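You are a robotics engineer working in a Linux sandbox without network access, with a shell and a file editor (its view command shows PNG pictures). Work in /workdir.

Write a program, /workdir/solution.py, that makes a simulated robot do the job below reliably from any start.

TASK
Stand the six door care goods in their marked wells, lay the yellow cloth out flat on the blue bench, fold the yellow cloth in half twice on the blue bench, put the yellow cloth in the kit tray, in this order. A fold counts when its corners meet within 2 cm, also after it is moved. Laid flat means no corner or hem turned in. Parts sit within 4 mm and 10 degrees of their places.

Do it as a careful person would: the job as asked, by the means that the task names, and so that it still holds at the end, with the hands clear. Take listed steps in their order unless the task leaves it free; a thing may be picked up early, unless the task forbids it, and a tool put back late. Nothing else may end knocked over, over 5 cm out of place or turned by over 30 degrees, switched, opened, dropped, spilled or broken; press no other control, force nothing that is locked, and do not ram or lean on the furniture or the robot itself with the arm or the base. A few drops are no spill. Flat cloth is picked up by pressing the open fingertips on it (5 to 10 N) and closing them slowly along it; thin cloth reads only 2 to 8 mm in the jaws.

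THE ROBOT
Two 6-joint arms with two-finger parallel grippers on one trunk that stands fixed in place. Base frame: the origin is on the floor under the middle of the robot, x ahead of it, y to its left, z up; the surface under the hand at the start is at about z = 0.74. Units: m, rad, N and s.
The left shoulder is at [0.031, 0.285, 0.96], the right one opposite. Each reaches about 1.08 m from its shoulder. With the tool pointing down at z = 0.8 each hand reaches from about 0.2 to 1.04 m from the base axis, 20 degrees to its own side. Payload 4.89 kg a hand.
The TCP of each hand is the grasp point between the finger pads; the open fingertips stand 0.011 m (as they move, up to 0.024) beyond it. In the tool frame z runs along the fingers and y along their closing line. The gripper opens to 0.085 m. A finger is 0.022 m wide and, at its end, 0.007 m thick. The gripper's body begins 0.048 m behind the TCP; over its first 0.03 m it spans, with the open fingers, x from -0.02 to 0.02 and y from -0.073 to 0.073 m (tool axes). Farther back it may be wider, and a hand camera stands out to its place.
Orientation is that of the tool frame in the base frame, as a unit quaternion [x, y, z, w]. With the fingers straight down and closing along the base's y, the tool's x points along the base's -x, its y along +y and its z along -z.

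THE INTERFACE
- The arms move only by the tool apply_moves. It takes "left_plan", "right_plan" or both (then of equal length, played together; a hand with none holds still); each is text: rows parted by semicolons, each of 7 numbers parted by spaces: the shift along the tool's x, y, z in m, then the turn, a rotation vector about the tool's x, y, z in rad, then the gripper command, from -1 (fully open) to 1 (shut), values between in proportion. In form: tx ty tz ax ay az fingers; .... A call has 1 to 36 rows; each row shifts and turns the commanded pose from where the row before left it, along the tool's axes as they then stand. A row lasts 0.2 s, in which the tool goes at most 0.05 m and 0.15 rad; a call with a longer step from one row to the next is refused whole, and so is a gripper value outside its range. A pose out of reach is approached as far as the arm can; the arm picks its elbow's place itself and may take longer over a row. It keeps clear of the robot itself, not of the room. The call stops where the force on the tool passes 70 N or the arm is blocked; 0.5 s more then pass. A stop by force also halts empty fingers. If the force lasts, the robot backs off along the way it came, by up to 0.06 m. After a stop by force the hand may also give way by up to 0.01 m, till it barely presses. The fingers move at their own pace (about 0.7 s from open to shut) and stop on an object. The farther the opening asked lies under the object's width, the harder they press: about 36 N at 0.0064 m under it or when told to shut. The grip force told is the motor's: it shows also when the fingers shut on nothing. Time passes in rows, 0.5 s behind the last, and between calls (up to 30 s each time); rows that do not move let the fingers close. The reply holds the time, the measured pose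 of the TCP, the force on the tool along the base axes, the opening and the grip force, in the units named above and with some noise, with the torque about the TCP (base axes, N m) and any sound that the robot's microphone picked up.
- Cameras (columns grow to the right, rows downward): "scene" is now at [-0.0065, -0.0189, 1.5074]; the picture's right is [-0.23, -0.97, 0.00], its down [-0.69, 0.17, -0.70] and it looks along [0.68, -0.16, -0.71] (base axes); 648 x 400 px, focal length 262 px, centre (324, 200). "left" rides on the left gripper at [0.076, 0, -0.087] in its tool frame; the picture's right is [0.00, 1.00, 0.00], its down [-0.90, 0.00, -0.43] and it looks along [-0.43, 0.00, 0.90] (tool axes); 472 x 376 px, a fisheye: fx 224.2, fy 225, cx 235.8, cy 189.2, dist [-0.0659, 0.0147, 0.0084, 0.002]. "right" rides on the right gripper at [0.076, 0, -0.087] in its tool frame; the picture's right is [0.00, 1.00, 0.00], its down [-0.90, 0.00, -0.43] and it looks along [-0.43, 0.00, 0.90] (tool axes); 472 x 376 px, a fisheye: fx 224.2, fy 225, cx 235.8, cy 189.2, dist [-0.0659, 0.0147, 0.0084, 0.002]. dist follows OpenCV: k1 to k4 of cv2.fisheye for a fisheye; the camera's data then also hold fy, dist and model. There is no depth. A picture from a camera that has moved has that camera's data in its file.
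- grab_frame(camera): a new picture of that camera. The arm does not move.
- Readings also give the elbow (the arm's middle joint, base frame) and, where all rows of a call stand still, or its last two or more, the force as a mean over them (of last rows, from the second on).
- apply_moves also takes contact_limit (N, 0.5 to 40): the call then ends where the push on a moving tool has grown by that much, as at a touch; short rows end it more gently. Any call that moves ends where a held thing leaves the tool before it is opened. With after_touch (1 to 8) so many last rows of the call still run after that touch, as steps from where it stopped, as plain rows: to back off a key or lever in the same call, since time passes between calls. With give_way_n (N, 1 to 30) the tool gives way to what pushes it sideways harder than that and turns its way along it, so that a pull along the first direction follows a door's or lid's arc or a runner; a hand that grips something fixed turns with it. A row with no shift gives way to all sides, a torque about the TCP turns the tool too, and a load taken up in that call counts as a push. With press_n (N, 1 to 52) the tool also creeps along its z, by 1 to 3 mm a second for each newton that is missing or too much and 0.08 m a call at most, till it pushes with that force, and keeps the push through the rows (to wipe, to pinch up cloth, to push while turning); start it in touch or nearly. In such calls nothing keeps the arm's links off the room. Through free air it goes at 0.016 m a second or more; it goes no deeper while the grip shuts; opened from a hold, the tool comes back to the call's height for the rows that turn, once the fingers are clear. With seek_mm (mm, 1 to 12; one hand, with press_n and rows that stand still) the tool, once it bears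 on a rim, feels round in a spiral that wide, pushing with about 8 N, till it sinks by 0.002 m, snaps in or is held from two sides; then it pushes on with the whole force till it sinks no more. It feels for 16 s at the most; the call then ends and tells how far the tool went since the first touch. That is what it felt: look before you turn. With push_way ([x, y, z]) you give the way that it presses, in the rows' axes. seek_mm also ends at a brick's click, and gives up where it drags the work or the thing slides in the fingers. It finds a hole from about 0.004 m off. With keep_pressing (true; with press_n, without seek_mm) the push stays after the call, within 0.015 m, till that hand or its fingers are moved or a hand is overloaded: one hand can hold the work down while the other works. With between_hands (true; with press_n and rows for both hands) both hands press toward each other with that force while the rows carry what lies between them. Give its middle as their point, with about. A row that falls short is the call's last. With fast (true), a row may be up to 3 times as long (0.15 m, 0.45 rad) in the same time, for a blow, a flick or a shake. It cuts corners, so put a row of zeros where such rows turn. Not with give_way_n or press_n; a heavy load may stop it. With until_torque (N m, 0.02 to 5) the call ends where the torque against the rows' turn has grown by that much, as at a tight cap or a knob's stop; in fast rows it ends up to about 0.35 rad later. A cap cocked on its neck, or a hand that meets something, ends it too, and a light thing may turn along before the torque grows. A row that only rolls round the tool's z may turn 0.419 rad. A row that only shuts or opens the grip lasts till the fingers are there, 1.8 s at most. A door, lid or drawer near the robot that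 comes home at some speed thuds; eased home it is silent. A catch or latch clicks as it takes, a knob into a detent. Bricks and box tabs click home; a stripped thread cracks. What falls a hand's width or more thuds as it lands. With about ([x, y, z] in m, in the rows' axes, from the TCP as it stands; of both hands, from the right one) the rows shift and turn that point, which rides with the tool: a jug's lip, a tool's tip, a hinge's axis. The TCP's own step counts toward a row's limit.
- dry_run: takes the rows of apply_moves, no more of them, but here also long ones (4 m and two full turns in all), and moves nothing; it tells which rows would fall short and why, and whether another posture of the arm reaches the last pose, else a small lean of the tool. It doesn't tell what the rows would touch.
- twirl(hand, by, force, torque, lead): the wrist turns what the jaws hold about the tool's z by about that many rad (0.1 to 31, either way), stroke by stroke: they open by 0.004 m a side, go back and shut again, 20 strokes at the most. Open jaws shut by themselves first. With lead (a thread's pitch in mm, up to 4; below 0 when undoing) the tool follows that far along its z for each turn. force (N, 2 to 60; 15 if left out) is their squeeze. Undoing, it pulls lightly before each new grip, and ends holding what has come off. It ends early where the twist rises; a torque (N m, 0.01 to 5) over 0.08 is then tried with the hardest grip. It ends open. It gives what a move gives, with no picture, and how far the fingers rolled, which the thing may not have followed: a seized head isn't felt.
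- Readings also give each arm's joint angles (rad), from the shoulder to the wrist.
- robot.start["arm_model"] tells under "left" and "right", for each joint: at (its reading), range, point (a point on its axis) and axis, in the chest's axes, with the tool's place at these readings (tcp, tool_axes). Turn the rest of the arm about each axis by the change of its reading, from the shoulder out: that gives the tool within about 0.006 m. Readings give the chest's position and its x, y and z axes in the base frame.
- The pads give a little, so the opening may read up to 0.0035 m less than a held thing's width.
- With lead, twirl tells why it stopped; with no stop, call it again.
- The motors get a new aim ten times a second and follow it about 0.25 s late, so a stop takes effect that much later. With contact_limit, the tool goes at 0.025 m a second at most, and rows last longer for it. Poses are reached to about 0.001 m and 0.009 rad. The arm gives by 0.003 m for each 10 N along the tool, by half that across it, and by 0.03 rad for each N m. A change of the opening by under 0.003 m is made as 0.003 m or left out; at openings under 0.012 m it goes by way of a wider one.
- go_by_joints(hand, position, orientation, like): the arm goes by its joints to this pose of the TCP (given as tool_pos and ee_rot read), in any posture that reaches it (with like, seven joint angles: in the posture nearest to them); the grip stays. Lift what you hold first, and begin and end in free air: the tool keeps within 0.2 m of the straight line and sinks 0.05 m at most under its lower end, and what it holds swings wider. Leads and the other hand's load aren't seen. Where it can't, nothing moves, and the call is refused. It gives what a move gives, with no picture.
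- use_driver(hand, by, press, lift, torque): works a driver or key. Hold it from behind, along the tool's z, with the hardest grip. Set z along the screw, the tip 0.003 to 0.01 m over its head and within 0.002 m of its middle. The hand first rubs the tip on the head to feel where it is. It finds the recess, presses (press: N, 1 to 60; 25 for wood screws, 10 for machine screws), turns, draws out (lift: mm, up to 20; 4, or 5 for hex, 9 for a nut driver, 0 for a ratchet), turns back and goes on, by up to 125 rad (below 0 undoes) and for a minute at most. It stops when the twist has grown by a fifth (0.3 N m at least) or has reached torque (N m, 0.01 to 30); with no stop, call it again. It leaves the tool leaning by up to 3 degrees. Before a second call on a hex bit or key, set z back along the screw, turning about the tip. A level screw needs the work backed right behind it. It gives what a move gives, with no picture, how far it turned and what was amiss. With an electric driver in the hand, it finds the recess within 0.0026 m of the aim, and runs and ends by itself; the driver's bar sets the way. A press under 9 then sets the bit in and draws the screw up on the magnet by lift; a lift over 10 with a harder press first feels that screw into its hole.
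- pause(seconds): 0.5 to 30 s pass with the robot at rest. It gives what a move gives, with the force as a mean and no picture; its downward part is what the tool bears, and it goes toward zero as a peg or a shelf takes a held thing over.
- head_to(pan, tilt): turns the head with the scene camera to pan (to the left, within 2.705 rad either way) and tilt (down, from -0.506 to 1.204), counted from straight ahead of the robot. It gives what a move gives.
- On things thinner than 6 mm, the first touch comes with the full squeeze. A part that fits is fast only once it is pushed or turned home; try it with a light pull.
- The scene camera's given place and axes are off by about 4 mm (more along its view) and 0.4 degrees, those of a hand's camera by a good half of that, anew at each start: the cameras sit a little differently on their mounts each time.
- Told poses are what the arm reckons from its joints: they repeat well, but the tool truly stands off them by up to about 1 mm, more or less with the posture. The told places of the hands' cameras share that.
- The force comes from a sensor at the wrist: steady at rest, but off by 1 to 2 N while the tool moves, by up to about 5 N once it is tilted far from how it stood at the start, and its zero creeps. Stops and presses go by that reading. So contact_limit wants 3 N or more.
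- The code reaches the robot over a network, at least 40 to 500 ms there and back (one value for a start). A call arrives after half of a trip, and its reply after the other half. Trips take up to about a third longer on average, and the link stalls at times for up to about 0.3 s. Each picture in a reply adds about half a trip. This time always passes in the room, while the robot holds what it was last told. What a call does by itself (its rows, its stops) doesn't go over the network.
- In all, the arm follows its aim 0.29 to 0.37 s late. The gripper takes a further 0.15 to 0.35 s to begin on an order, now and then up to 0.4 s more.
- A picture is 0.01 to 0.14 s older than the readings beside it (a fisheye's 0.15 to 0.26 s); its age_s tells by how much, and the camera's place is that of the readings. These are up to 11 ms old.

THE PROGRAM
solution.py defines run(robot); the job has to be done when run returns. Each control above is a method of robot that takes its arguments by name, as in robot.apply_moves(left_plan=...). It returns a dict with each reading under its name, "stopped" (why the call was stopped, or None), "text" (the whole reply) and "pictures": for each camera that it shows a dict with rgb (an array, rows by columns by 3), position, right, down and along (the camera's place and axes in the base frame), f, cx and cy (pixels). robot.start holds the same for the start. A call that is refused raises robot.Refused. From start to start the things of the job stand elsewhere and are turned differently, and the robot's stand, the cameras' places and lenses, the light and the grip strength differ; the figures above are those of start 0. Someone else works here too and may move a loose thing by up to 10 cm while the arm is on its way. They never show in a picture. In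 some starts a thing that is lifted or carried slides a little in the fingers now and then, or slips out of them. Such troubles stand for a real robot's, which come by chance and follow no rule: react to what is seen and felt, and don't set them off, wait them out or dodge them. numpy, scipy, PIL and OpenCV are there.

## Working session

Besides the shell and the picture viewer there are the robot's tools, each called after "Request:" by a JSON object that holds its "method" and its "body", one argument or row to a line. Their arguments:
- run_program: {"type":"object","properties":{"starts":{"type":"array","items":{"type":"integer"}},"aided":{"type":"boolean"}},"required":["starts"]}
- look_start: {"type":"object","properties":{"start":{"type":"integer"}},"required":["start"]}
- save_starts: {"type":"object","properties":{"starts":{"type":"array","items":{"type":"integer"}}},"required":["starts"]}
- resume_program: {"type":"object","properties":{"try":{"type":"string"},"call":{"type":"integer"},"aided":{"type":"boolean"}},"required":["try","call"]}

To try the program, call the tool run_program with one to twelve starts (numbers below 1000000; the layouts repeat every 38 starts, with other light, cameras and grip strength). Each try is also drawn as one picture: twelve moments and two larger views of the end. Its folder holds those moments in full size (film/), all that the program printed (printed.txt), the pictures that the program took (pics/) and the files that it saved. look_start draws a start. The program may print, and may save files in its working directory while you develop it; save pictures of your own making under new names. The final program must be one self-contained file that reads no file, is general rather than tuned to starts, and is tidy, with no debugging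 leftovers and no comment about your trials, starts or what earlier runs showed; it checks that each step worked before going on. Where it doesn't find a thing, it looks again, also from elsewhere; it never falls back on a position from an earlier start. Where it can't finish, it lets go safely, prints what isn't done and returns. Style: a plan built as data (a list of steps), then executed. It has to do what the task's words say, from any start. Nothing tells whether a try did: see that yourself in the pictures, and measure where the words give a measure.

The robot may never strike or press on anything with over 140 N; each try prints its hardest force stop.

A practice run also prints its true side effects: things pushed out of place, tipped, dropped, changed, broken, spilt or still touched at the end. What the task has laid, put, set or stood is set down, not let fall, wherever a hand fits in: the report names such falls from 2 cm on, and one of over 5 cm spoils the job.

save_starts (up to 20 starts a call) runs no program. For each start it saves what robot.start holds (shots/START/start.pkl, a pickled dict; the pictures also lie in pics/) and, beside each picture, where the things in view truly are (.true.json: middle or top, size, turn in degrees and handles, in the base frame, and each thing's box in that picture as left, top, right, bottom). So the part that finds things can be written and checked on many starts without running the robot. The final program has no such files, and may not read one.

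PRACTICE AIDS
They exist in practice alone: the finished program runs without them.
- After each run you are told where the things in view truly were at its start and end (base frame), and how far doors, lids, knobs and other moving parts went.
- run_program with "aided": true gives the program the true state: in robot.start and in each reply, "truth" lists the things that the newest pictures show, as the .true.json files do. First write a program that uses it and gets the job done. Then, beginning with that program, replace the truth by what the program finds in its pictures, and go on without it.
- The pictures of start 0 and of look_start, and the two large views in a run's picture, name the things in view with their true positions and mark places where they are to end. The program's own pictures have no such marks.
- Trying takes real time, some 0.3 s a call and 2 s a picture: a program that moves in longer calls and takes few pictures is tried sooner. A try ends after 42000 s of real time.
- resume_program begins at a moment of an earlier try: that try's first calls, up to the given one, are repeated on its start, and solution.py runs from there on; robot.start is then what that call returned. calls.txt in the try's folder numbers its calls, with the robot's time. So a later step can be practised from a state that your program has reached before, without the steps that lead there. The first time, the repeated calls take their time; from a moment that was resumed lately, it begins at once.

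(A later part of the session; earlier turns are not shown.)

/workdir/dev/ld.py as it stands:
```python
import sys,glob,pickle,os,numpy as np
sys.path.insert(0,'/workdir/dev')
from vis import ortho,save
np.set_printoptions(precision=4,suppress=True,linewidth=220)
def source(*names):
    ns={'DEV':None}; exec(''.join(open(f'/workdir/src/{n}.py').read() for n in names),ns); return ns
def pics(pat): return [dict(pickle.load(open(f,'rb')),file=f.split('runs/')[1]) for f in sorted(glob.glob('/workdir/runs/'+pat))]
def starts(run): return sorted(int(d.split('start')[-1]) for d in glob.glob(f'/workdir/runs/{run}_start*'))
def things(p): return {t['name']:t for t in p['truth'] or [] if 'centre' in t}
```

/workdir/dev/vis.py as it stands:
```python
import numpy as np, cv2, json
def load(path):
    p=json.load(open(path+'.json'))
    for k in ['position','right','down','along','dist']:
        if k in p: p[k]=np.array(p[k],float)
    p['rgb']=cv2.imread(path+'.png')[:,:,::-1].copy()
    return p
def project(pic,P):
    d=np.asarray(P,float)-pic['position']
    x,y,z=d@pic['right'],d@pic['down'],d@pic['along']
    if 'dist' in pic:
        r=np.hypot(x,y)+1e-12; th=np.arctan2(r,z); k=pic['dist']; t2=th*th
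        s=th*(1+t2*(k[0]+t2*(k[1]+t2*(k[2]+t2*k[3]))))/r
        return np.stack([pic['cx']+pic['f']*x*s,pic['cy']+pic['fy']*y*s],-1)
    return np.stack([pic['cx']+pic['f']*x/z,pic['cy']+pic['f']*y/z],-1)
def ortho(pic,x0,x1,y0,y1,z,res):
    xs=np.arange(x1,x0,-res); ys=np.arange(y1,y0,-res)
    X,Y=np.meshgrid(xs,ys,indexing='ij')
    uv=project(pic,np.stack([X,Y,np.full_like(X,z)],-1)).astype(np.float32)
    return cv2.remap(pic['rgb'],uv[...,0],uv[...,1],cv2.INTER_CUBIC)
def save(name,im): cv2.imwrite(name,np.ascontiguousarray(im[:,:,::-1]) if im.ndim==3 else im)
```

```bash
cd /workdir; cat src/d_goods.py
```

```text
CARRY = BENCH + 0.048   # the height of a carried good's foot
TRAVEL = 0.93           # the height at which an empty hand clears the goods
AISLE = FRONT + 0.04    # goods go along the bench's front at this x
LEAFLET = 0.9           # the leaflet leans behind this x
LANE = -0.09            # both hands reach the whole cloth where its middle is at this y


class Job:
    """The robot and what it has found out so far."""

    def __init__(self, robot):
        self.rig = Rig(robot)
        self.attempt = 0
        self.tray = None
        self.home = None        # the tray's y before it was slid
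        self.wells = {}         # each good's well, in the tray's axes
        self.feet = {}          # where each good stands
        self.waiting = []       # the goods that are not yet in their wells
        self.good, self.hand, self.held = None, "right", None   # the good in work, its hand, its foot in that tool's frame
        self.before = []        # views of the tray without the good in work
        self.cloth, self.shape = None, "loose"

    def elsewhere(self):
        """A shift of the places to look from, another one for each try of a step."""
        return self.attempt % 4 * np.array([-0.02, 0.015, 0.02])

    def gate(self):
        """Where the left hand, which cannot reach the wells, leaves goods for the right one."""
        return np.array([AISLE + 0.01, self.tray.middle[1] + 0.43])

    def hand_for(self, p):
        left, right = (posture(hand, at(p, TRAVEL), upright())[1] for hand in HANDS)
        return "left" if p[1] > self.gate()[1] + 0.06 or right < min(0.02, left) else "right"

    def way_from(self, p):
        """The way to the tray's bay: along the bench's front, round the cloth, and squarely over the near wall."""
        (x, y), gate = self.tray.middle, self.gate()
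        entry = np.clip(p[1], y - 0.06, y + 0.06)
        way = [gate if p[1] > gate[1] else (AISLE, p[1]), (AISLE, entry), (x - 0.06, entry)]
        return way[2:] if p[0] > x - 0.14 and p[1] < y + 0.135 else way

    def others(self):
        return {good: foot for good, foot in self.feet.items() if good is not self.good}


def park(job, hand):
    job.rig.rise(hand, TRAVEL)
    place, (p, R) = (0.60, job.tray.middle[1] + 0.75) if hand == "left" else (0.75, job.tray.middle[1]), job.rig.aim[hand]
    if np.linalg.norm(p[:2] - place) > 0.01:
        job.rig.move({hand: [(at(place, 0.98), upright(attitude(R)[2]))]})


def look_round(rig, hand, p):
    """Three views from one place, with the hand turned a quarter further for each."""
    views, order = [], 1 if attitude(rig.aim[hand][1])[2] < 0 else -1
    for yaw in (-np.pi / 2, 0, np.pi / 2)[::order]:
        rig.move({hand: [(p, upright(yaw), OPEN)]})
        views.append(rig.look(hand))
    return views[::order]


def look_into_tray(job):
    job.rig.rise("right", TRAVEL)
    return look_round(job.rig, "right", job.tray.point(0.02, 0, 0.96))


def find_tray(job):
    job.rig.rise("right", TRAVEL)
    for y in (job.tray.middle[1] if job.tray else -0.3, -0.42, -0.18):
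        job.rig.move({"right": [(np.array([0.80, y, 0.98]), upright(), OPEN)]})
        view = job.rig.look("right")
        with suppress(Trouble):
            job.tray = Tray(view)
            if DEV: print("TRAY", job.tray.middle, np.degrees(job.tray.turn))
            return view
    raise Trouble("the tray is not in view")


def find_wells(job):
    """Finds the wells, reads their marks and lets them tell how the right camera sits."""
    views = [find_tray(job)]
    views += look_round(job.rig, "right", job.tray.point(0.085, 0, 0.86) + job.elsewhere())
    sightings = [(view, k, find_well(view, good, job.tray.point(*well)))
                 for k, (good, well) in enumerate(zip(GOODS, Tray.WELLS)) for view in views]
    sightings = [sighting for sighting in sightings if sighting[2] is not None]
    wells = [middle for view, k, middle in sightings if view is views[2]]
    if len(wells) < 6 or len(sightings) < 15:
        raise Trouble("the wells are not in view")
    job.rig.mount["right"] = fit_mount(sightings)
    marks = [near(well - 0.0275 * at(heading(job.tray.turn)), 0.002, 0.0005, Tray.BLOCK) for well in wells[:4]]
    sticks = sticks_by_colour([np.median(views[2].sample(mark), (0, 1)) for mark in marks])
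    job.wells = dict(zip([*sticks, BOTTLE, TIN], Tray.WELLS))
    if DEV: print("WELLS", len(sightings), job.rig.mount["right"] * 1000, [g.name for g in sticks])
    park(job, "right")


def find_goods(job):
    """Finds the six goods and lets them tell how the left camera sits."""
    rig, y = job.rig, job.tray.middle[1] + 0.59
    rig.rise("left", 0.98)
    views = [view for side in (-0.11, 0.11) for view in look_round(rig, "left", [0.78, y + side, 0.98] + job.elsewhere())]
    feet = []
    for good in (TIN, BOTTLE, *STICKS):
        feet.append(locate(views, good, grid(FRONT, LEAFLET, y - 0.32, y + 0.3, BENCH, 0.0025), feet))
        if DEV: print("FOUND", feet[-1], locate.score)
    job.waiting = [TIN, BOTTLE, *sticks_by_colour([stick_colour(views, foot) for foot in feet[2:]])]
    job.feet = dict(zip(job.waiting, feet))
    sightings = [(view, good, pinpoint(view, good, foot)) for good, foot in job.feet.items() for view in views]
    rig.mount["left"] = fit_mount([(view, good, foot + good.body / 2 * Z) for view, good, foot in sightings if foot is not None])
    if DEV: print("GOODS", rig.mount["left"] * 1000, {g.name[:5]: (f[:2] - KNOWN[g.name]["centre"][:2]).round(3) for g, f in job.feet.items() if g.name in KNOWN})


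def free_turn(job, foot, liked):
    """The hand's orientation that leaves its fingers most room round the good at this place."""
    def room(yaw):
        least = min(0.02, LEAFLET - foot[0] - 0.07 * abs(np.sin(yaw)) - 0.02 * abs(np.cos(yaw)))
        for other, there in job.others().items():
            over = there[2] + other.height - foot[2] - job.good.grip
            extent = 0.011 if over < 0.031 else 0.02, job.good.radius + 0.016 + max(0, over - 0.012) / 2
            beyond = np.maximum(abs((there - foot) @ upright(yaw))[:2] - extent, 0)
            least = min(least, np.linalg.norm(beyond) - other.radius)
        return least - 0.002 * abs(yaw - liked)

    return upright(max(np.linspace(-np.pi / 2, np.pi / 2, 25), key=room))


def holds_good(job):
    return job.rig.gap[job.hand] < 2 * job.good.radius and abs(job.rig.width(job.hand) - 2 * job.good.radius) < 0.0022


def held_foot(job):
    p, R = job.rig.pose(job.hand)
    return p + R @ job.held


def reach_over(job, hand, p, R):
    park(job, "right" if hand == "left" else "left")
    job.hand = hand
    job.rig.rise(hand, TRAVEL)
    job.rig.move({hand: [(at(p, TRAVEL), R, OPEN), (p + 0.11 * Z,)]})


def grip(job, foot, tips, depth):
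    """Feels down the last depth to this point with the open fingertips and shuts them on the good."""
    rig, hand, width = job.rig, job.hand, 2 * job.good.radius
    goal = tips - tip_reach(width) * rig.aim[hand][1][:, 2]
    rig.move({hand: [(None, None, width + 0.016), (goal + (depth + 0.005) * Z,)]}, speed=0.1)
    if not rig.move({hand: [(goal,)]}, speed=0.025, contact_limit=6):
        if rig.aim[hand][0][2] > goal[2] + 0.006:
            raise Trouble("a finger has met something")
        rig.move({hand: [(rig.aim[hand][0] + 0.004 * Z,)]})
    rig.set_gap([hand], width - 0.004)
    if not holds_good(job):
        raise Trouble(f"the {job.good.name} is not in the jaws")
    p, R = rig.pose(hand)
    job.held = R.T @ (foot - p) * [1, 0, 1]


def take(job, hand):
    """Looks at the standing good from close by and grips it."""
    good, foot = job.good, job.feet[job.good]
    reach_over(job, hand, foot, free_turn(job, foot, np.pi / 2 * (hand == "right")))
    foot = pinpoint(job.rig.look(hand), good, foot)
    if DEV: print("HOVER", good.name, foot, pinpoint.score, KNOWN.get(good.name, {}).get("centre"))
    if foot is None:
        raise Trouble(f"the {good.name} is no longer where it was")
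    job.feet[good] = foot
    grip(job, foot, foot + good.grip * Z, min(good.height, 0.06) - good.grip)


def carry(job, feet, R=None, speed=0.12, **options):
    """Takes the held good's foot through these points. False where it ended at a touch."""
    if DEV: print("  carry", np.round(feet[-1], 4))
    now = job.rig.pose(job.hand)[1]
    reached = job.rig.move({job.hand: [(foot - (now if R is None else R) @ job.held, R) for foot in feet]}, speed, **options)
    if not holds_good(job):
        raise Trouble(f"the {job.good.name} has left the jaws")
    return reached


def bring(job, way, R, bulk=0.0):
    """Lifts the good just clear of the tray and of the goods by this way and carries it along. One that lies has more bulk."""
    foot = held_foot(job)
    path = np.concatenate([np.linspace(a, b, 50) for a, b in zip([foot[:2], *way], way)])
    tops = [there[2] + other.height + 0.008 for other, there in job.others().items()
            if np.linalg.norm(path - there[:2], axis=1).min() < other.radius + job.good.radius + 0.014 + 4 * bulk]
    height = max(CARRY, foot[2], *tops) + bulk
    carry(job, [at(foot, height)])
    carry(job, [at(xy, height) for xy in way], R)


def lower(job, foot):
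    return carry(job, [foot], speed=0.025, contact_limit=4)


def release(job):
    rig, hand, foot = job.rig, job.hand, held_foot(job)
    job.feet[job.good], job.held = at(foot, job.tray.ground(foot)), None
    rig.set_gap([hand], 2 * job.good.radius + 0.01)
    p, R = rig.aim[hand]
    rig.move({hand: [(p - 0.04 * R[:, 2],), (at(p - 0.04 * R[:, 2], TRAVEL),)]})


def set_down(job):
    if lower(job, at(held_foot(job), BENCH - 0.012)):
        raise Trouble(f"the {job.good.name} has not met the bench")
    release(job)


def leave_at_gate(job, *way):
    bring(job, [*way, job.gate()], free_turn(job, at(job.gate(), BENCH), attitude(job.rig.aim[job.hand][1])[2]))
    set_down(job)


def seat(job):
    """Carries the good to its well, looks at the well once more and feels the good in."""
    tray, good = job.tray, job.good
    x, y = job.wells[good]
    bring(job, [*job.way_from(job.feet[good]), tray.point(x - 0.065, y)[:2]], upright(np.pi / 2 + tray.turn))
    well = find_well(job.rig.look("right"), good, tray.point(x, y))
    if DEV: print("WELL", well, find_well.score, "foot", held_foot(job), "true", KNOWN.get(good.name, {}).get("centre"), KNOWN.get(good.name, {}).get("tilt"))
    if well is None:
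        raise Trouble(f"the well of the {good.name} is not in view")
    well = well + [-0.0004, 0.0007, 0]
    carry(job, [at(well, CARRY)])
    lower(job, well + 0.002 * Z)
    for miss in (0 * X, -X, X, Y, -Y):
        foot = held_foot(job)
        carry(job, [foot + 0.003 * Z, at(well + 0.0016 * miss, foot[2] + 0.003)], speed=0.03)
        lower(job, at(well + 0.0016 * miss, Tray.FLOOR - 0.008))
        if DEV: print("INSERT", miss, held_foot(job) - at(well, Tray.FLOOR), job.rig.now["right_wrist_torque"])
        if held_foot(job)[2] < Tray.FLOOR + 0.007:
            return release(job)
    raise Trouble(f"the {good.name} does not go into its well")


def stand_next_good(job):
    """Stands the good that is foremost on the way in its well, so that none is carried over another."""
    def distance(good):
        return np.linalg.norm(np.diff([job.feet[good][:2], *job.way_from(job.feet[good])], axis=0), axis=1).sum()

    if not job.attempt or not job.before:
        job.good, job.before = min(job.waiting, key=distance), []
        if DEV: tag("ref")
        job.before = look_into_tray(job)
    if DEV: tag(job.good.name.split()[0])
    if job.hand_for(job.feet[job.good]) == "left":
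        take(job, "left")
        leave_at_gate(job)
    take(job, "right")
    seat(job)
    job.waiting.remove(job.good)


def search_tray(job):
    views, y = look_into_tray(job), job.tray.middle[1]
    places = grid(FRONT, 1.0, y - 0.17, y + 0.24, Tray.RIM, 0.003).reshape(-1, 3)
    return find_pose(views, [*map(changed, job.before, views)], job.good, job.tray, places)


def search_bench(job, xy):
    hand = job.hand_for(xy)
    park(job, "right" if hand == "left" else "left")
    views = look_round(job.rig, hand, at(xy, 0.95) + job.elsewhere())
    places = near(xy, 0.18, 0.003, BENCH + 0.025).reshape(-1, 3)
    places = places[is_clear(places, job.others().values()) & (job.tray.ground(places) == BENCH) & (places[:, 0] < LEAFLET + 0.02)]
    return find_pose(views, [~is_yellow(view.rgb) for view in views], job.good, job.tray, places)


def search(job, lost):
    """The foot and axis of the good in work, looked for where it was lost and then all along the bench."""
    y = job.tray.middle[1]
    spots = sorted(((0.74, y + offset) for offset in (-0.22, 0, 0.24, 0.46, 0.68)), key=lambda xy: abs(xy[1] - lost[1]))
    for xy in [(min(lost[0], 0.8), lost[1])] * int(lost[1] > y + 0.15) + spots:
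        with suppress(Trouble):
            return search_tray(job) if xy[1] == y else search_bench(job, xy)
    raise Trouble(f"the {job.good.name} is not found")


def stand_up(job, foot, axis):
    """Takes a fallen good across its axis and tips it upright at the bench's front, where the hand may lie level."""
    good, tilt, lean = job.good, min(np.arccos(axis[2]), np.pi / 2), 0.2
    tips = foot + good.grip * axis - min(0.008, good.radius - 0.004) * Z
    hand = job.hand_for(tips + 0.045 * axis)
    yaws = np.clip(posture(hand, tips, upright())[0] + np.linspace(-2.85, 2.85, 200), -3.1, 3.1)
    yaw = max(yaws, key=lambda angle: heading(angle) @ axis[:2])
    reach_over(job, hand, tips, orientation(*lean * across(heading(yaw)), yaw))
    grip(job, foot, tips, 0.03)
    place = np.array([AISLE, np.clip(foot[1], job.tray.middle[1] + 0.17, job.gate()[1])])
    bring(job, [(AISLE, min(foot[1], place[1])), place], orientation(0, lean, 0), bulk=good.radius)
    carry(job, [held_foot(job)], orientation(0, lean - tilt, 0))
    set_down(job)
    job.rig.move({hand: [(at(place, TRAVEL), upright())]})


def regain_good(job):
    """After a mishap: a good that is still held is put back on the bench. Then it is looked for, and stood up if need be."""
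    good = job.good
    if job.held is not None and holds_good(job):
        leave_at_gate(job, (AISLE, min(held_foot(job)[1], job.gate()[1])))
        find_tray(job)
    elif job.held is not None:
        stop = held_foot(job)
        job.feet[good], job.held = stop + np.clip(job.feet[good] - stop, -0.03, 0.03), None
    job.rig.set_gap([job.hand], 2 * good.radius + 0.016)
    for hand in HANDS:
        park(job, hand)
    foot, axis = search(job, job.feet[good])
    if DEV: print("REFOUND", foot + axis * good.height / 2, axis, find_pose.score, KNOWN.get(good.name))
    top = foot + good.height * axis
    fell_back = abs(axis[2]) < 0.2 and (top - foot)[:2] @ (job.feet[good] - (foot + top) / 2)[:2] > 0
    if good is not BOTTLE and (axis[2] < -0.2 or fell_back):
        foot, axis = top, -axis
    job.feet[good] = foot
    if axis[2] < 0.95:
        if DEV: tag("standup")
        stand_up(job, foot, axis)


def slide_tray(job, limit):
    """Slides the tray by its right wall to its own place, or to this y where that lies farther right."""
    rig = job.rig
    find_tray(job)
    home = job.tray.middle[1] if job.home is None else job.home
    goal = min(home, limit)
    shift = goal - job.tray.middle[1]
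    if abs(shift) < 0.012:
        return
    wall = job.tray.point(0.005, 0.0035 - Tray.HALF[1], Tray.RIM + 0.007)
    rig.move({"right": [(at(wall, TRAVEL), upright(), 0.035), (wall + 0.025 * Z,)]})
    if not rig.move({"right": [(wall,)]}, speed=0.025, contact_limit=6):
        raise Trouble("a finger has met the tray")
    rig.set_gap(["right"], 0.003)
    if not 0.004 < rig.width("right") < 0.012:
        raise Trouble("the tray's wall is not in the jaws")
    job.home = home
    rig.move({"right": [(wall + shift * Y,)]}, speed=0.05)
    rig.set_gap(["right"], 0.03)
    job.tray.middle[1] = goal
    find_tray(job)
    if abs(goal - job.tray.middle[1]) > 0.012:
        raise Trouble("the tray has not followed")


def make_room(job):
    slide_tray(job, LANE - 0.34)


def put_tray_back(job):
    slide_tray(job, np.inf)


def let_go_of_tray(job):
    job.rig.set_gap(["right"], 0.035)
```

```bash
cd /workdir; cat src/c_find.py; ls runs | tail -30; cat dev/miss.py dev/flat.py
```

```text
COLOURS = {"white": (175, 175, 176), "beige": (165, 135, 92), "red": (135, 55, 50), "brown": (75, 54, 48), "black": (48, 48, 50),
           "orange": (160, 92, 38), "green": (42, 72, 64), "blue": (110, 128, 161), "yellow": (200, 175, 55)}
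WAXES = ("white", "beige", "red", "brown")


@dataclass(frozen=True)
class Good:
    name: str
    colours: tuple      # its own colour, then those that it may seem to have
    radius: float
    height: float
    body: float         # the height of its part with the full radius
    grip: float         # the height at which the fingertips take it
    cap: float = 0.0    # the radius of the cap or label on its top


STICKS = [Good(colour + " wax stick", (colour, *WAXES), 0.009, 0.055, 0.055, 0.033) for colour in WAXES]
BOTTLE = Good("door oil bottle", ("orange", "beige", "yellow"), 0.015, 0.081, 0.051, 0.038, 0.009)
TIN = Good("green wax tin", ("green",), 0.02, 0.035, 0.035, 0.02, 0.0175)
GOODS = [*STICKS, BOTTLE, TIN]


def colour_gaps(rgb):
    """How far each colour is from each of the named ones; lightness counts little."""
    logs = np.log(rgb + 8)[..., None, :] - np.log(np.float32([*COLOURS.values()]) + 8)
    return np.linalg.norm(logs - 0.88 * logs.mean(-1, keepdims=True), axis=-1)


def sticks_by_colour(colours):
    """For four colours, the stick that each belongs to."""
    return [STICKS[k] for k in optimize.linear_sum_assignment(colour_gaps(np.array(colours))[:, :4] ** 2)[1]]


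def is_yellow(rgb):
    r, g, b = np.moveaxis(rgb, -1, 0)
    return (2 * g - r - b > 0.17 * g + 4) & (r > 1.25 * b) & (b < 0.72 * g)


def ring(angles):
    return np.stack([np.cos(angles), np.sin(angles), np.zeros_like(angles)], -1)


def near(xy, radius, step, z):
    return grid(xy[0] - radius, xy[0] + radius, xy[1] - radius, xy[1] + radius, z, step)


def outline(good, feet, axes, eye):
    """Points on the edges that a good shows to the eye, for each of its feet and axes, and their outward directions."""
    feet, axes = feet[:, None], np.broadcast_to(axes, feet.shape)[:, None]
    above = dot(eye - feet, axes)
    aside = eye - feet - above * axes + 1e-9
    graze = np.arccos(np.minimum(1, good.radius / np.sqrt(dot(aside, aside))))
    spread, rise = np.linspace(-1, 1, 7)[:, None], np.linspace(0.15, 0.85, 5)[:, None] * good.body
    front, back = graze * spread, np.pi + (np.pi - graze) * spread
    parts = [(np.where(above > 0, front, back), good.radius, 0.0), (graze + 0 * rise, good.radius, rise),
             (-graze + 0 * rise, good.radius, rise), (np.where(above > good.body, back, front), good.radius, good.body)]
    if good.cap:
        parts.append((0 * graze + np.arange(12)[:, None] * np.pi / 6, good.cap, good.height))
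    angles, radii, heights = np.concatenate([np.broadcast_arrays(*part) for part in parts], 2)
    radial = np.cos(angles) * unit(aside) + np.sin(angles) * np.cross(axes, unit(aside))
    points = feet + radii * radial + heights * axes
    along, out = dot(eye - points, axes), dot(eye - points, radial)
    return points, unit((abs(along) + 0.001) * radial - np.sign(along) * out * axes)


def edge_score(view, points, outward, reach=0.002):
    """From 0 to 1 for each row of outline points: how clear an edge runs there."""
    inner, outer = (np.log(view.sample(points + depth * outward) + 8) for depth in (-reach, reach))
    return np.minimum(np.linalg.norm(inner - outer, axis=-1) / 0.25, 1).mean(1) ** 2


def best_shift(view, points, outward):
    """The level shift that lays a round outline on the edges next to it."""
    depths = np.linspace(-0.0022, 0.0022, 23)
    profiles = np.sqrt(view.sample(points[:, None] + depths[:, None] * outward[:, None]))
    slopes = np.linalg.norm(np.gradient(profiles, axis=1), axis=-1) + 1e-6
    offsets = slopes ** 4 @ depths / np.sum(slopes ** 4, 1)
    weights = strength = np.minimum(slopes.max(1) / np.median(slopes.max(1)), 1)
    for _ in range(6):
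        shift = np.linalg.lstsq((outward + Z) * weights[:, None], offsets * weights, rcond=None)[0]
        weights = strength / np.hypot(1, ((outward + Z) @ shift - offsets) / 0.0003)
    return at(shift)


def colour_zone(view, good, others=0.0):
    """From 0 to 1 for each pixel: how well its colour suits the good. Colours that are not its, save blue, count as others."""
    weights = [1 if name == good.colours[0] else 0.7 if name in good.colours else others * (name != "blue") for name in COLOURS]
    return np.float32(weights)[colour_gaps(view.rgb).argmin(-1)]


def is_clear(points, others):
    return np.all([np.linalg.norm((points - other)[..., :2], axis=-1) > 0.028 for other in others] + [points[..., 0] > FRONT], 0)


def locate(views, good, feet, others):
    """The one of this grid of feet, clear of the other goods, at which two views agree best that the good stands."""
    scores, middles = np.zeros((len(views), *feet.shape[:2])), feet + good.body / 2 * Z
    for view, score in zip(views, scores):
        zone = colour_zone(view, good)
        wider = cv2.dilate(zone, np.ones((31, 31) if good.cap else (3, 3)))
        likely = is_clear(feet, others) & view.shows(middles) & (view.sample(middles, wider) > 0)
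        if likely.any():
            points, outward = outline(good, feet[likely], Z, view.origin)
            share = view.sample((points - 0.003 * outward)[:, :24], zone).mean(1) / (0.3 if good.cap else 0.8)
            on_cloth = is_yellow(view.sample((points + 0.006 * outward)[:, :24])).mean(1)
            score[likely] = edge_score(view, points, outward) * np.minimum(share, 1) * (1 - on_cloth)
    agreed = np.sort(ndimage.maximum_filter(scores, (1, 3, 3)), 0)[-2] + 0.1 * scores.mean(0)
    if DEV: locate.score = agreed.max()
    if agreed.max() < 0.45:
        raise Trouble(f"the {good.name} is not in view")
    return feet.reshape(-1, 3)[np.argmax(agreed)]


def pinpoint(view, good, guess):
    """The exact foot of the good that stands near this place, or None."""
    feet = near(guess, 0.009, 0.001, guess[2]).reshape(-1, 3)
    foot = feet[np.argmax(edge_score(view, *outline(good, feet, Z, view.origin)))]
    for _ in range(4):
        (points,), (outward,) = outline(good, foot[None], Z, view.origin)
        first = 24 * (good.cap > 0.8 * good.radius)
        foot = foot + best_shift(view, points[first:], unit(outward[first:] * [1, 1, 0]))
    score = edge_score(view, *outline(good, foot[None], Z, view.origin))[0]
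    if DEV: pinpoint.score = score
    return foot if score > 0.45 and view.shows(foot + good.body / 2 * Z) else None


def stick_colour(views, foot):
    axis = foot + np.linspace(0.005, 0.05, 9)[:, None] * Z
    return np.median(np.concatenate([view.sample(axis[None])[0][view.shows(axis)] for view in views]), 0)


class Tray:
    """The kit tray as one view shows it. Its own x runs from the bay to the row of wells."""
    HALF = np.array([0.135, 0.113])
    FLOOR, BLOCK, RIM = BENCH + 0.006, BENCH + 0.023, BENCH + 0.03
    BAY = (-0.033, 0.0)
    WELLS = [(0.105, y) for y in (0.095, 0.064, 0.033, 0.002, -0.035, -0.082)]

    def __init__(self, view):
        plane = grid(0.61, 1.07, -0.70, 0.15, self.RIM - 0.004, 0.002)
        rgb = view.sample(plane)
        wood = ndimage.binary_closing((rgb[..., 0] > 1.05 * rgb[..., 2]) & ~is_yellow(rgb), iterations=2)
        labels, count = ndimage.label(ndimage.binary_opening(ndimage.binary_fill_holes(wood), iterations=6))
        for label in range(1, count + 1):
            middle, sides, degrees = cv2.minAreaRect(np.float32(plane[labels == label][:, :2]))
            if np.allclose(sorted(sides, reverse=True), 2 * self.HALF, atol=0.015):
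                self.middle, self.turn = np.array(middle), np.radians((degrees + 90 * (sides[0] < sides[1]) + 90) % 180 - 90)
                return
        raise Trouble("the tray is not in view")

    def point(self, x, y, z=0.0):
        return at(self.middle + x * heading(self.turn) + y * across(heading(self.turn)), z)

    def ground(self, points):
        """The height of the bench or the tray under these points."""
        own = (points[..., :2] - self.middle) @ np.column_stack([heading(self.turn), across(heading(self.turn))])
        inset = (self.HALF - abs(own)).min(-1)
        in_well = np.any([np.linalg.norm(own - well, axis=-1) < good.radius for good, well in zip(GOODS, self.WELLS)], 0)
        return np.select([inset < 0, in_well, own[..., 0] > 0.062, inset < 0.007], [BENCH, self.FLOOR, self.BLOCK, self.RIM], self.FLOOR)


def rest(good, tray, places, axes):
    """The feet of a good that rests over these places with these axes."""
    level = unit(np.cross(Z, axes) + 1e-9 * X)
    round_it = ring(np.arange(8) * np.pi / 4) @ np.stack([level, np.cross(axes, level), axes], 1)
    length = np.linspace(0.002, good.body - 0.002, 8)[:, None, None] * axes[:, None, None]
    feet = places - good.body / 2 * axes
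    skin = (feet[:, None, None] + length + (good.radius - 0.002) * round_it[:, None]).reshape(len(axes), -1, 3)
    return feet + Z * ((tray.ground(skin) - skin[..., 2]).max(1, keepdims=True) + 0.002)


def changed(before, after):
    """The part of the later picture that differs from the earlier one, taken from the same place."""
    old, new = (np.log(cv2.GaussianBlur(view.rgb, (0, 0), 0.8) + 8) for view in (before, after))
    gap = np.maximum(new - cv2.dilate(old, None), 0) + np.maximum(cv2.erode(old, None) - new, 0)
    return cv2.dilate(np.float32(np.linalg.norm(gap, axis=-1) > 0.1), np.ones((7, 7)))


def find_pose(views, masks, good, tray, places):
    """The foot and axis of a good that stands, leans or lies over one of these places, by ever narrower random draws."""
    zones, rng = [colour_zone(view, good, 0.7) * mask for view, mask in zip(views, masks)], np.random.default_rng()
    places = places[sum(view.shows(places) * view.sample(places[:, None], cv2.dilate(zone, np.ones((9, 9))))[:, 0]
                        for view, zone in zip(views, zones)) > 1.1]
    if not len(places):
        raise Trouble(f"the {good.name} is not in view")

    def draw(count):
        tilts = rng.choice([0, 0, 35, 55, 72, 90, 90, 90, 108, 125], count)
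        return np.column_stack([rng.choice(places, count)[:, :2], rng.uniform(0, 2 * np.pi, count), tilts])

    poses = draw(25000)
    for spread in (1, 0.7, 0.5, 0.35, 0.25, 0.15, 0):
        tilts = np.radians(poses[:, 3:])
        axes = ring(poses[:, 2]) * np.sin(tilts) + Z * np.cos(tilts)
        feet, scores = rest(good, tray, poses[:, :3] * [1, 1, 0], axes), []
        for view, zone in zip(views, zones):
            points, outward = outline(good, feet, axes, view.origin)
            share = view.sample(points - 0.003 * outward, zone).mean(1) * view.shows(feet + good.body / 2 * axes)
            scores.append(share * edge_score(view, points, outward, 0.0012 + 0.0013 * spread))
        scores = [0.2, 0.4, 0.4] @ np.sort(scores, 0) * np.where(poses[:, 3] % 90, 0.75, 1)
        best, poses = np.argmax(scores), np.repeat(poses[np.argsort(-scores)[:150]], 20, 0)
        varied = np.arange(len(poses)) % 20 > 0
        poses[varied] += rng.normal(size=(varied.sum(), 4)) * spread * [0.003, 0.003, 0.2, 0]
        poses[:, 2:] = np.where(varied[:, None] & (rng.random((len(poses), 2)) < 0.15), draw(len(poses))[:, 2:], poses[:, 2:])
    if DEV: find_pose.score = scores[best]
    if scores[best] < 0.38:
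        raise Trouble(f"the {good.name} is not in view")
    return feet[best], axes[best]


def find_well(view, good, guess):
    """The exact middle of the good's empty well near this place, or None."""
    outward, radius = ring(np.arange(32) * np.pi / 16), good.radius + 0.0006
    middles = near(guess, 0.012, 0.001, Tray.BLOCK).reshape(-1, 1, 3)
    inner, outer = (np.log(view.sample(middles + (radius + depth) * outward).sum(-1) + 24) for depth in (-0.0012, 0.0012))
    scores = np.clip((outer - inner) / 0.2, -1, 1).mean(1)
    middle = middles[np.argmax(scores), 0]
    for _ in range(3):
        middle = middle + best_shift(view, middle + radius * outward, outward)
    if DEV: find_well.score = scores.max()
    return middle if scores.max() > 0.5 and view.shows(middle) else None


def fit_mount(sightings):
    """The shift and turn of a hand's camera with which its views agree best. A sighting is (view, name, point)."""
    def misses(mount):
        places = {}
        for view, name, point in sightings:
            origin, axes = view.mounted(mount)
            ray = view.axes @ (point - view.origin) @ axes
            places.setdefault(name, []).append(origin + ray * (point[2] - origin[2]) / ray[2])
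        gaps = [(np.array(seen) - np.mean(seen, 0))[:, :2].ravel() / 0.0005 for seen in places.values()]
        return np.concatenate([*gaps, mount / np.repeat([0.003, 0.006], 3)])

    return optimize.least_squares(misses, np.zeros(6), loss="soft_l1", x_scale=0.001).x
023_start6
023_start7
023_start8
023_start9
024_start0
024_start1
024_start16
024_start17
024_start18
024_start21
024_start23
024_start28
024_start3
024_start33
024_start5
024_start7
025_start5
026_start5
027_start40
027_start42
027_start44
027_start46
027_start47
027_start48
027_start49
027_start50
027_start51
027_start52
027_start53
027_start57
import sys,re; sys.path.insert(0,'/workdir/dev')
from ld import *
run=sys.argv[1]; W=dict(white=.095,beige=.064,red=.033,brown=.002,door=-.035,green=-.082); H=dict(door=.0405,green=.0175)
num=lambda s:np.array(re.findall(r'-?\d+\.?\d*(?:e-?\d+)?',s),float)
A=[]
for s in starts(run):
    L=open(f'/workdir/runs/{run}_start{s}/log.txt').read().split('\n'); out=[]; tray=None
    for i,l in enumerate(L):
        if l.startswith('THING') and 'kit tray' in l: tray=num(l.split('kit tray')[1])
        if l.startswith('HOVER'): name=l.split()[1]; hov=num(l.split(']')[0])
        if l.startswith('WELL ['):
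            n=num(l); well,foot,true=n[:3],n[4:7],n[7:10]; true=true-[0,0,H.get(name,.0275)]
            ew=well[:2]-tray[:2]-[.105,W[name]]; ef=foot-true
            k=0
            for m in L[i+1:]:
                if m.startswith('INSERT'): k+=1; last=num(m)
                if m.startswith('=='): break
            A.append((s,list(W).index(name),*ew,*ef,k)); out.append(f"{name[:3]} w{np.round(ew*1000,1)} f{np.round(ef*1000,1)} t{n[10]:.0f} k{k}".replace('  ',' '))
    print(s,' | '.join(out))
A=np.array(A); A[:,2:7]*=1000
print('well',A[:,2:4].mean(0),'foot',A[:,4:7].mean(0),'miss',(A[:,2:4]-A[:,4:6]).mean(0),(A[:,2:4]-A[:,4:6]).std(0))
for k,n in enumerate(W): B=A[A[:,1]==k]; print(n,len(B),'well',B[:,2:4].mean(0).round(2),'foot',B[:,4:7].mean(0).round(2),'tries',B[:,7])
import sys,glob,re,numpy as np
# flat.py RUN... : how far each true corner is from the best square at the last spread look
for run in sys.argv[1:]:
  for d in sorted(glob.glob(f'/workdir/runs/{run}_start*'),key=lambda d:int(d.split('start')[-1])):
    L=open(d+'/log.txt').read().split('\n'); idx=[i for i,l in enumerate(L) if re.match(r'CLOTH r\d* ',l)]
    if not idx: continue
    m=re.match(r'CLOTH (\S+) (\[\[.*\]\]) (\S+) (\S+)',L[idx[-1]]); K=np.array(eval(m[2]))
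    K=np.array([K[np.argmax(K[:,0]*sx+K[:,1]*sy)] for sx,sy in ((-1,1),(1,1),(1,-1),(-1,-1))])
    b=re.search(r'blunt (\[[^\]]*\])',L[idx[-1]+1]); 
    side=np.linalg.norm(np.roll(K,-1,0)-K,axis=1)*1000; dg=np.linalg.norm(K[:2]-K[2:],axis=1)*1000
    print(run,d.split('start')[-1],m[4],'z',((K[:,2]-.741)*1000).round(),'sides',side.round(),'diag',dg.round(),'blunt',(np.array(b[1][1:-1].split(),float)*1000).round() if b else '')
```

```bash
cd /workdir; export OMP_NUM_THREADS=1; python dev/miss.py 027; python dev/flat.py 024 027; cat dev/corners.py dev/heap.py dev/ld.py
```

```text
40 bro w[ 1.3 -0.2] f[ 0.2 0.2 -0.1] t0 k1 | bei w[ 1.1 -0.2] f[-0.1 0.2 -0.8] t0 k1 | whi w[1.2 0.4] f[ 0.  0.5 -0.2] t0 k5 | doo w[1.4 0.6] f[ 0.3 0.2 -0.2] t0 k1 | gre w[1.5 0.4] f[-0.3 0.6 -3.3] t0 k1 | red w[1.3 0.4] f[-0.4 1.2 0.2] t1 k1
42 gre w[ 1.5 -2.5] f[-0.4 -1.6 -0.2] t0 k1 | red w[ 1.7 -2.3] f[-0.1 -1.8 -0.5] t1 k1 | bro w[ 1.7 -2.2] f[ 0.3 -1.6 0.2] t0 k1 | whi w[ 1.7 -1.7] f[ 0. -1.7 -0.1] t1 k5 | bei w[ 1.5 -1.9] f[-0.3 -2.1 0. ] t1 k1 | doo w[ 1.4 -1.8] f[ 0.4 -2.4 0. ] t1 k1
44 red w[ 2. -1.7] f[ 0. -0.7 0.1] t0 k1 | whi w[ 2. -1.4] f[ 0.3 -1.1 -0.3] t1 k5 | doo w[ 2. -1.4] f[ 0.3 -0.8 0.1] t0 k1 | bro w[ 2. -1.7] f[ 0.7 -0.9 0. ] t1 k1 | bei w[ 2.1 -1.3] f[ 0.6 -0.1 -0.1] t1 k1 | gre w[ 1.8 -1.2] f[-0.1 -0.9 -0.6] t1 k1
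46 gre w[ 0.9 -2.3] f[ 1.1 -1.2 0.4] t1 k1 | red w[ 1.1 -2.1] f[ 0.6 -0.6 0.3] t0 k1 | bro w[ 1.1 -2.1] f[ 1. -0.8 0.1] t0 k1 | bei w[ 0.8 -1.7] f[ 0.7 -1.7 0.2] t1 k3 | doo w[ 1.4 -1.5] f[ 0.4 -2.5 0.4] t1 k5 | whi w[ 0.1 -1. ] f[ 0.4 -0.3 -0.4] t1 k5
47 bro w[ 1.2 -1. ] f[ 0.4 -0.1 -0.5] t1 k1 | whi w[ 1. -0.8] f[ 0. -0.7 -0.7] t1 k5 | doo w[ 0.9 -0.6] f[ 0.1 -0.8 0.5] t1 k1 | gre w[ 1. -0.7] f[ 0. -0.5 -0. ] t1 k1 | bei w[ 0.6 -0.7] f[ 0.4 -0.8 -0.3] t1 k5 | red w[ 0.8 -0.3] f[-0.2 -0.7 -0.3] t1 k5
48 doo w[ 0.6 -0.2] f[ 0.5 -0.3 0.1] t1 k1 | red w[ 0.5 -0.1] f[ 0.  1. -0.6] t1 k1 | bei w[0.4 0.1] f[ 0.2 0. -0.2] t0 k5 | whi w[-0. -0.2] f[ 0.  0.4 -0.4] t1 k5 | whi w[-0.2 0.4] f[-0.5 -0.3 0.3] t1 k5 | bro w[0.2 0.6] f[ 0.4 0. -0.3] t1 k3 | gre w[0.3 0.7] f[-0.1 0.6 -5.7] t0 k1
49 whi w[ 1. -2.2] f[ 0.1 -1.1 -0.1] t1 k1 | bei w[ 1. -1.5] f[-0.1 -1.1 -0.3] t1 k3 | gre w[ 1.2 -1. ] f[-0.1 -1.5 -0.2] t1 k1 | bro w[ 1.3 -0.9] f[-0.5 -0.9 0. ] t1 k1 | doo w[ 1.5 -0.9] f[ 0.2 -0.7 -0.1] t0 k1 | red w[ 1.2 -1. ] f[-0.7 -0.9 -0.3] t1 k1
50 bei w[0.9 0.9] f[0.2 1.1 0.4] t0 k1 | gre w[1.5 1.5] f[0.3 0.8 0.1] t0 k1 | red w[1. 1.6] f[-0.5 0.7 -0.4] t1 k5 | doo w[1.4 1.4] f[-0.4 0.4 -0.1] t1 k1 | whi w[0.7 1.4] f[-0.5 1.8 0.1] t0 k3 | bro w[1.2 1.5] f[0.5 1.1 0.1] t0 k1
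51 doo w[ 0.9 -1.7] f[ 0.2 -2.  0.2] t0 k3 | bro w[ 0.7 -1.5] f[ 0.2 -1.8 -0.4] t0 k1 | gre w[ 0.7 -1.4] f[ 0.5 -1.2 0.3] t0 k1 | whi w[ 0.7 -1.2] f[ 0.4 -0.1 0. ] t0 k1 | red w[ 0.5 -1.3] f[ 0.7 -1.8 0.1] t0 k1 | bei w[ 0.7 -1.3] f[ 0.7 -1.2 0. ] t1 k5
52 bei w[-0.3 -0.4] f[-0.6 0.3 -0.4] t1 k5 | bro w[-0. -0.2] f[0.4 0.4 0.3] t1 k3 | doo w[ 0.2 -0.3] f[-0.2 -0.1 -0.4] t1 k1 | whi w[-0.6 -0.1] f[ 0.3 0.6 -0.7] t1 k1 | gre w[-0.2 0.1] f[ 0.3 0.4 -0.2] t0 k1 | red w[-0.6 -0.2] f[-0.4 0.7 -0.3] t1 k1
53 doo w[ 0.5 -1.4] f[-0.1 -1.6 -0.7] t0 k1 | bei w[ 0.3 -0.4] f[-0.3 -0.6 0.3] t1 k1 | whi w[ 0.2 -0.7] f[ 0.4 -1.5 -0.6] t1 k5 | bro w[ 0.6 -0.3] f[-0.3 -0.8 0.2] t0 k1 | gre w[ 0.8 -0.1] f[-0.1 -1. -0.5] t0 k1 | red w[ 0.4 -0.4] f[-0.5 -0.9 0. ] t0 k1
57 gre w[ 0.8 -1.4] f[ 0.2 0.2 -0.7] t0 k1 | whi w[ 0.6 -1.3] f[ 0. -1. -0.5] t1 k1 | bro w[ 0.9 -0.3] f[0. 0.3 0.1] t0 k1 | bei w[ 0.8 -0.4] f[-0.5 0. -0.3] t1 k1 | red w[ 0.7 -0.4] f[ 0.5 -0.7 0.3] t1 k1 | doo w[ 0.8 -0.4] f[-0.2 -0.9 0.9] t1 k1
well [ 0.9027 -0.6767] foot [ 0.0945 -0.5027 -0.2288] miss [ 0.8082 -0.174 ] [0.6904 0.6237]
white 13 well [ 0.65 -0.65] foot [ 0.07 -0.35 -0.28] tries [5. 5. 5. 5. 5. 5. 5. 1. 3. 1. 1. 5. 1.]
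beige 12 well [ 0.82 -0.73] foot [ 0.08 -0.5  -0.12] tries [1. 1. 1. 3. 5. 5. 3. 1. 5. 5. 1. 1.]
red 12 well [ 0.88 -0.65] foot [-0.08 -0.38 -0.12] tries [1. 1. 1. 1. 5. 1. 1. 5. 1. 1. 1. 1.]
brown 12 well [ 1.02 -0.69] foot [ 0.28 -0.41 -0.02] tries [1. 1. 1. 1. 1. 3. 1. 1. 1. 3. 1. 1.]
door 12 well [ 1.08 -0.68] foot [ 0.13 -0.96  0.06] tries [1. 1. 1. 5. 1. 1. 1. 1. 3. 1. 1. 1.]
green 12 well [ 0.98 -0.66] foot [ 0.11 -0.44 -0.88] tries [1. 1. 1. 1. 1. 1. 1. 1. 1. 1. 1. 1.]
024 0 1.0 z [0. 0. 0. 3.] sides [292. 293. 294. 283.] diag [412. 410.] blunt [8. 4. 1. 4.]
024 1 0.98 z [2. 6. 2. 9.] sides [285. 292. 291. 290.] diag [410. 409.] blunt [2. 3. 4. 5.]
024 3 1.0 z [0. 0. 0. 7.] sides [294. 294. 292. 285.] diag [416. 408.] blunt [6. 1. 1. 5.]
024 5 0.99 z [0. 0. 0. 0.] sides [292. 295. 293. 282.] diag [412. 409.] blunt [8. 3. 1. 6.]
024 7 0.98 z [0. 0. 0. 0.] sides [293. 293. 294. 282.] diag [413. 409.] blunt [6. 3. 0. 6.]
024 16 1.0 z [0. 1. 3. 0.] sides [290. 293. 292. 292.] diag [416. 410.] blunt [6. 3. 2. 6.]
024 17 0.99 z [5. 0. 0. 6.] sides [292. 292. 293. 289.] diag [416. 409.] blunt [2. 3. 1. 4.]
024 18 0.99 z [6. 0. 5. 1.] sides [294. 295. 293. 290.] diag [412. 417.] blunt [3. 4. 1. 4.]
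024 21 0.99 z [0. 0. 0. 1.] sides [293. 294. 295. 283.] diag [416. 408.] blunt [5. 4. 0. 6.]
024 23 0.99 z [0. 1. 0. 0.] sides [293. 294. 293. 286.] diag [413. 412.] blunt [7. 2. 1. 3.]
024 28 0.99 z [0. 1. 0. 3.] sides [293. 294. 295. 283.] diag [414. 409.] blunt [9. 5. 2. 3.]
024 33 1.0 z [1. 0. 1. 0.] sides [293. 290. 297. 288.] diag [410. 416.] blunt [6. 4. 1. 2.]
027 40 0.98 z [0. 1. 0. 0.] sides [292. 293. 292. 285.] diag [412. 410.] blunt [6. 3. 2. 3.]
027 42 0.99 z [0. 1. 0. 0.] sides [291. 292. 294. 281.] diag [411. 408.] blunt [5. 4. 0. 6.]
027 44 0.99 z [14.  0.  4.  6.] sides [284. 294. 292. 292.] diag [402. 419.] blunt [1. 1. 2. 4.]
027 46 0.99 z [3. 1. 0. 5.] sides [293. 294. 292. 280.] diag [414. 405.] blunt [2. 4. 1. 7.]
027 47 0.99 z [0. 1. 1. 0.] sides [295. 290. 294. 290.] diag [415. 412.] blunt [5. 4. 2. 5.]
027 48 1.0 z [4. 1. 0. 0.] sides [282. 277. 296. 296.] diag [416. 397.] blunt [2. 9. 2. 2.]
027 49 0.98 z [0. 7. 1. 1.] sides [288. 285. 296. 288.] diag [410. 408.] blunt [5. 2. 1. 4.]
027 50 0.98 z [ 0.  0.  0. 12.] sides [291. 293. 284. 279.] diag [407. 404.] blunt [8. 4. 0. 6.]
027 51 1.0 z [ 0.  0.  0. 11.] sides [297. 292. 288. 276.] diag [418. 397.] blunt [ 2.  5.  1. 10.]
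027 52 0.24 z [164.   0.   0.   7.] sides [249.   0. 170. 219.] diag [249. 170.] blunt [  2.  46. 132.   6.]
027 53 0.98 z [ 7. 10.  0.  2.] sides [289. 292. 292. 288.] diag [415. 405.] blunt [4. 1. 2. 6.]
027 57 0.99 z [1. 0. 0. 6.] sides [294. 293. 295. 280.] diag [413. 409.] blunt [5. 3. 0. 5.]
import sys,glob,pickle; sys.path.insert(0,'/workdir/dev')
from vis import *
# corners.py RUN starts : the last spread picture's four corners
rows=[]
for s in sys.argv[2].split(','):
    p=pickle.load(open(sorted(glob.glob(f'/workdir/runs/{sys.argv[1]}_start{s}/d*_r_*.pkl'))[-1],'rb'))
    K=np.array([t for t in p['truth'] if t['name']=='yellow cloth'][0]['own_corners']); row=[]
    for sx,sy in ((-1,1),(1,1),(1,-1),(-1,-1)):
        c=K[np.argmax(K[:,0]*sx+K[:,1]*sy)]; m=c[:2]-.012*np.array([sx,sy])
        im=ortho(p,m[0]-.04,m[0]+.04,m[1]-.04,m[1]+.04,.742,.0005)[:160,:160].copy(); cv2.circle(im,(int((m[1]+.04-c[1])/.0005),int((m[0]+.04-c[0])/.0005)),2,(255,0,0),-1)
        cv2.putText(im,f"{s} z{(c[2]-.741)*1000:.0f}",(2,12),0,.45,(255,255,255),1); row.append(im)
    rows.append(np.hstack(row))
while len(rows)%2: rows.append(rows[0]*0)
save('/workdir/pics/m.png',np.vstack([np.hstack(rows[i:i+2]) for i in range(0,len(rows),2)]))
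import sys,glob,re,numpy as np
V=lambda l:[np.array(m.split(),float) for m in re.findall(r'[lr] \[([^\]]*)\] e',l)]
for run in sys.argv[1:]:
  for d in sorted(glob.glob(f'/workdir/runs/{run}_start*'),key=lambda d:int(d.split('start')[-1])):
    L=open(d+'/log.txt').read().split('\n'); out=[]; cur=None
    for l in L:
        if "press_n': 7" in l and len(V(l))==2:
            a,b=V(l); cur=f"P{np.linalg.norm(a-b)*1000:.0f}"+('s' if abs(a[0]-b[0])>.15 else '')+'('+','.join(w[3:] for w in re.findall(r'w=(\S+)',l))+')'
        elif "contact_limit': 3" in l and len(V(l))==2:
            a,b=V(l); out.append((cur or 'D')+f">{np.linalg.norm(a-b)*1000:.0f}"); cur=None
        m=re.match(r'CLOTH (r\d*) (\[\[.*\]\]) (\S+) (\S+)',l)
        if m: out.append(m[4])
    print(run,d.split('start')[-1],' '.join(out))
import sys,glob,pickle,os,numpy as np
sys.path.insert(0,'/workdir/dev')
from vis import ortho,save
np.set_printoptions(precision=4,suppress=True,linewidth=220)
def source(*names):
    ns={'DEV':None}; exec(''.join(open(f'/workdir/src/{n}.py').read() for n in names),ns); return ns
def pics(pat): return [dict(pickle.load(open(f,'rb')),file=f.split('runs/')[1]) for f in sorted(glob.glob('/workdir/runs/'+pat))]
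def starts(run): return sorted(int(d.split('start')[-1]) for d in glob.glob(f'/workdir/runs/{run}_start*'))
def things(p): return {t['name']:t for t in p['truth'] or [] if 'centre' in t}
```

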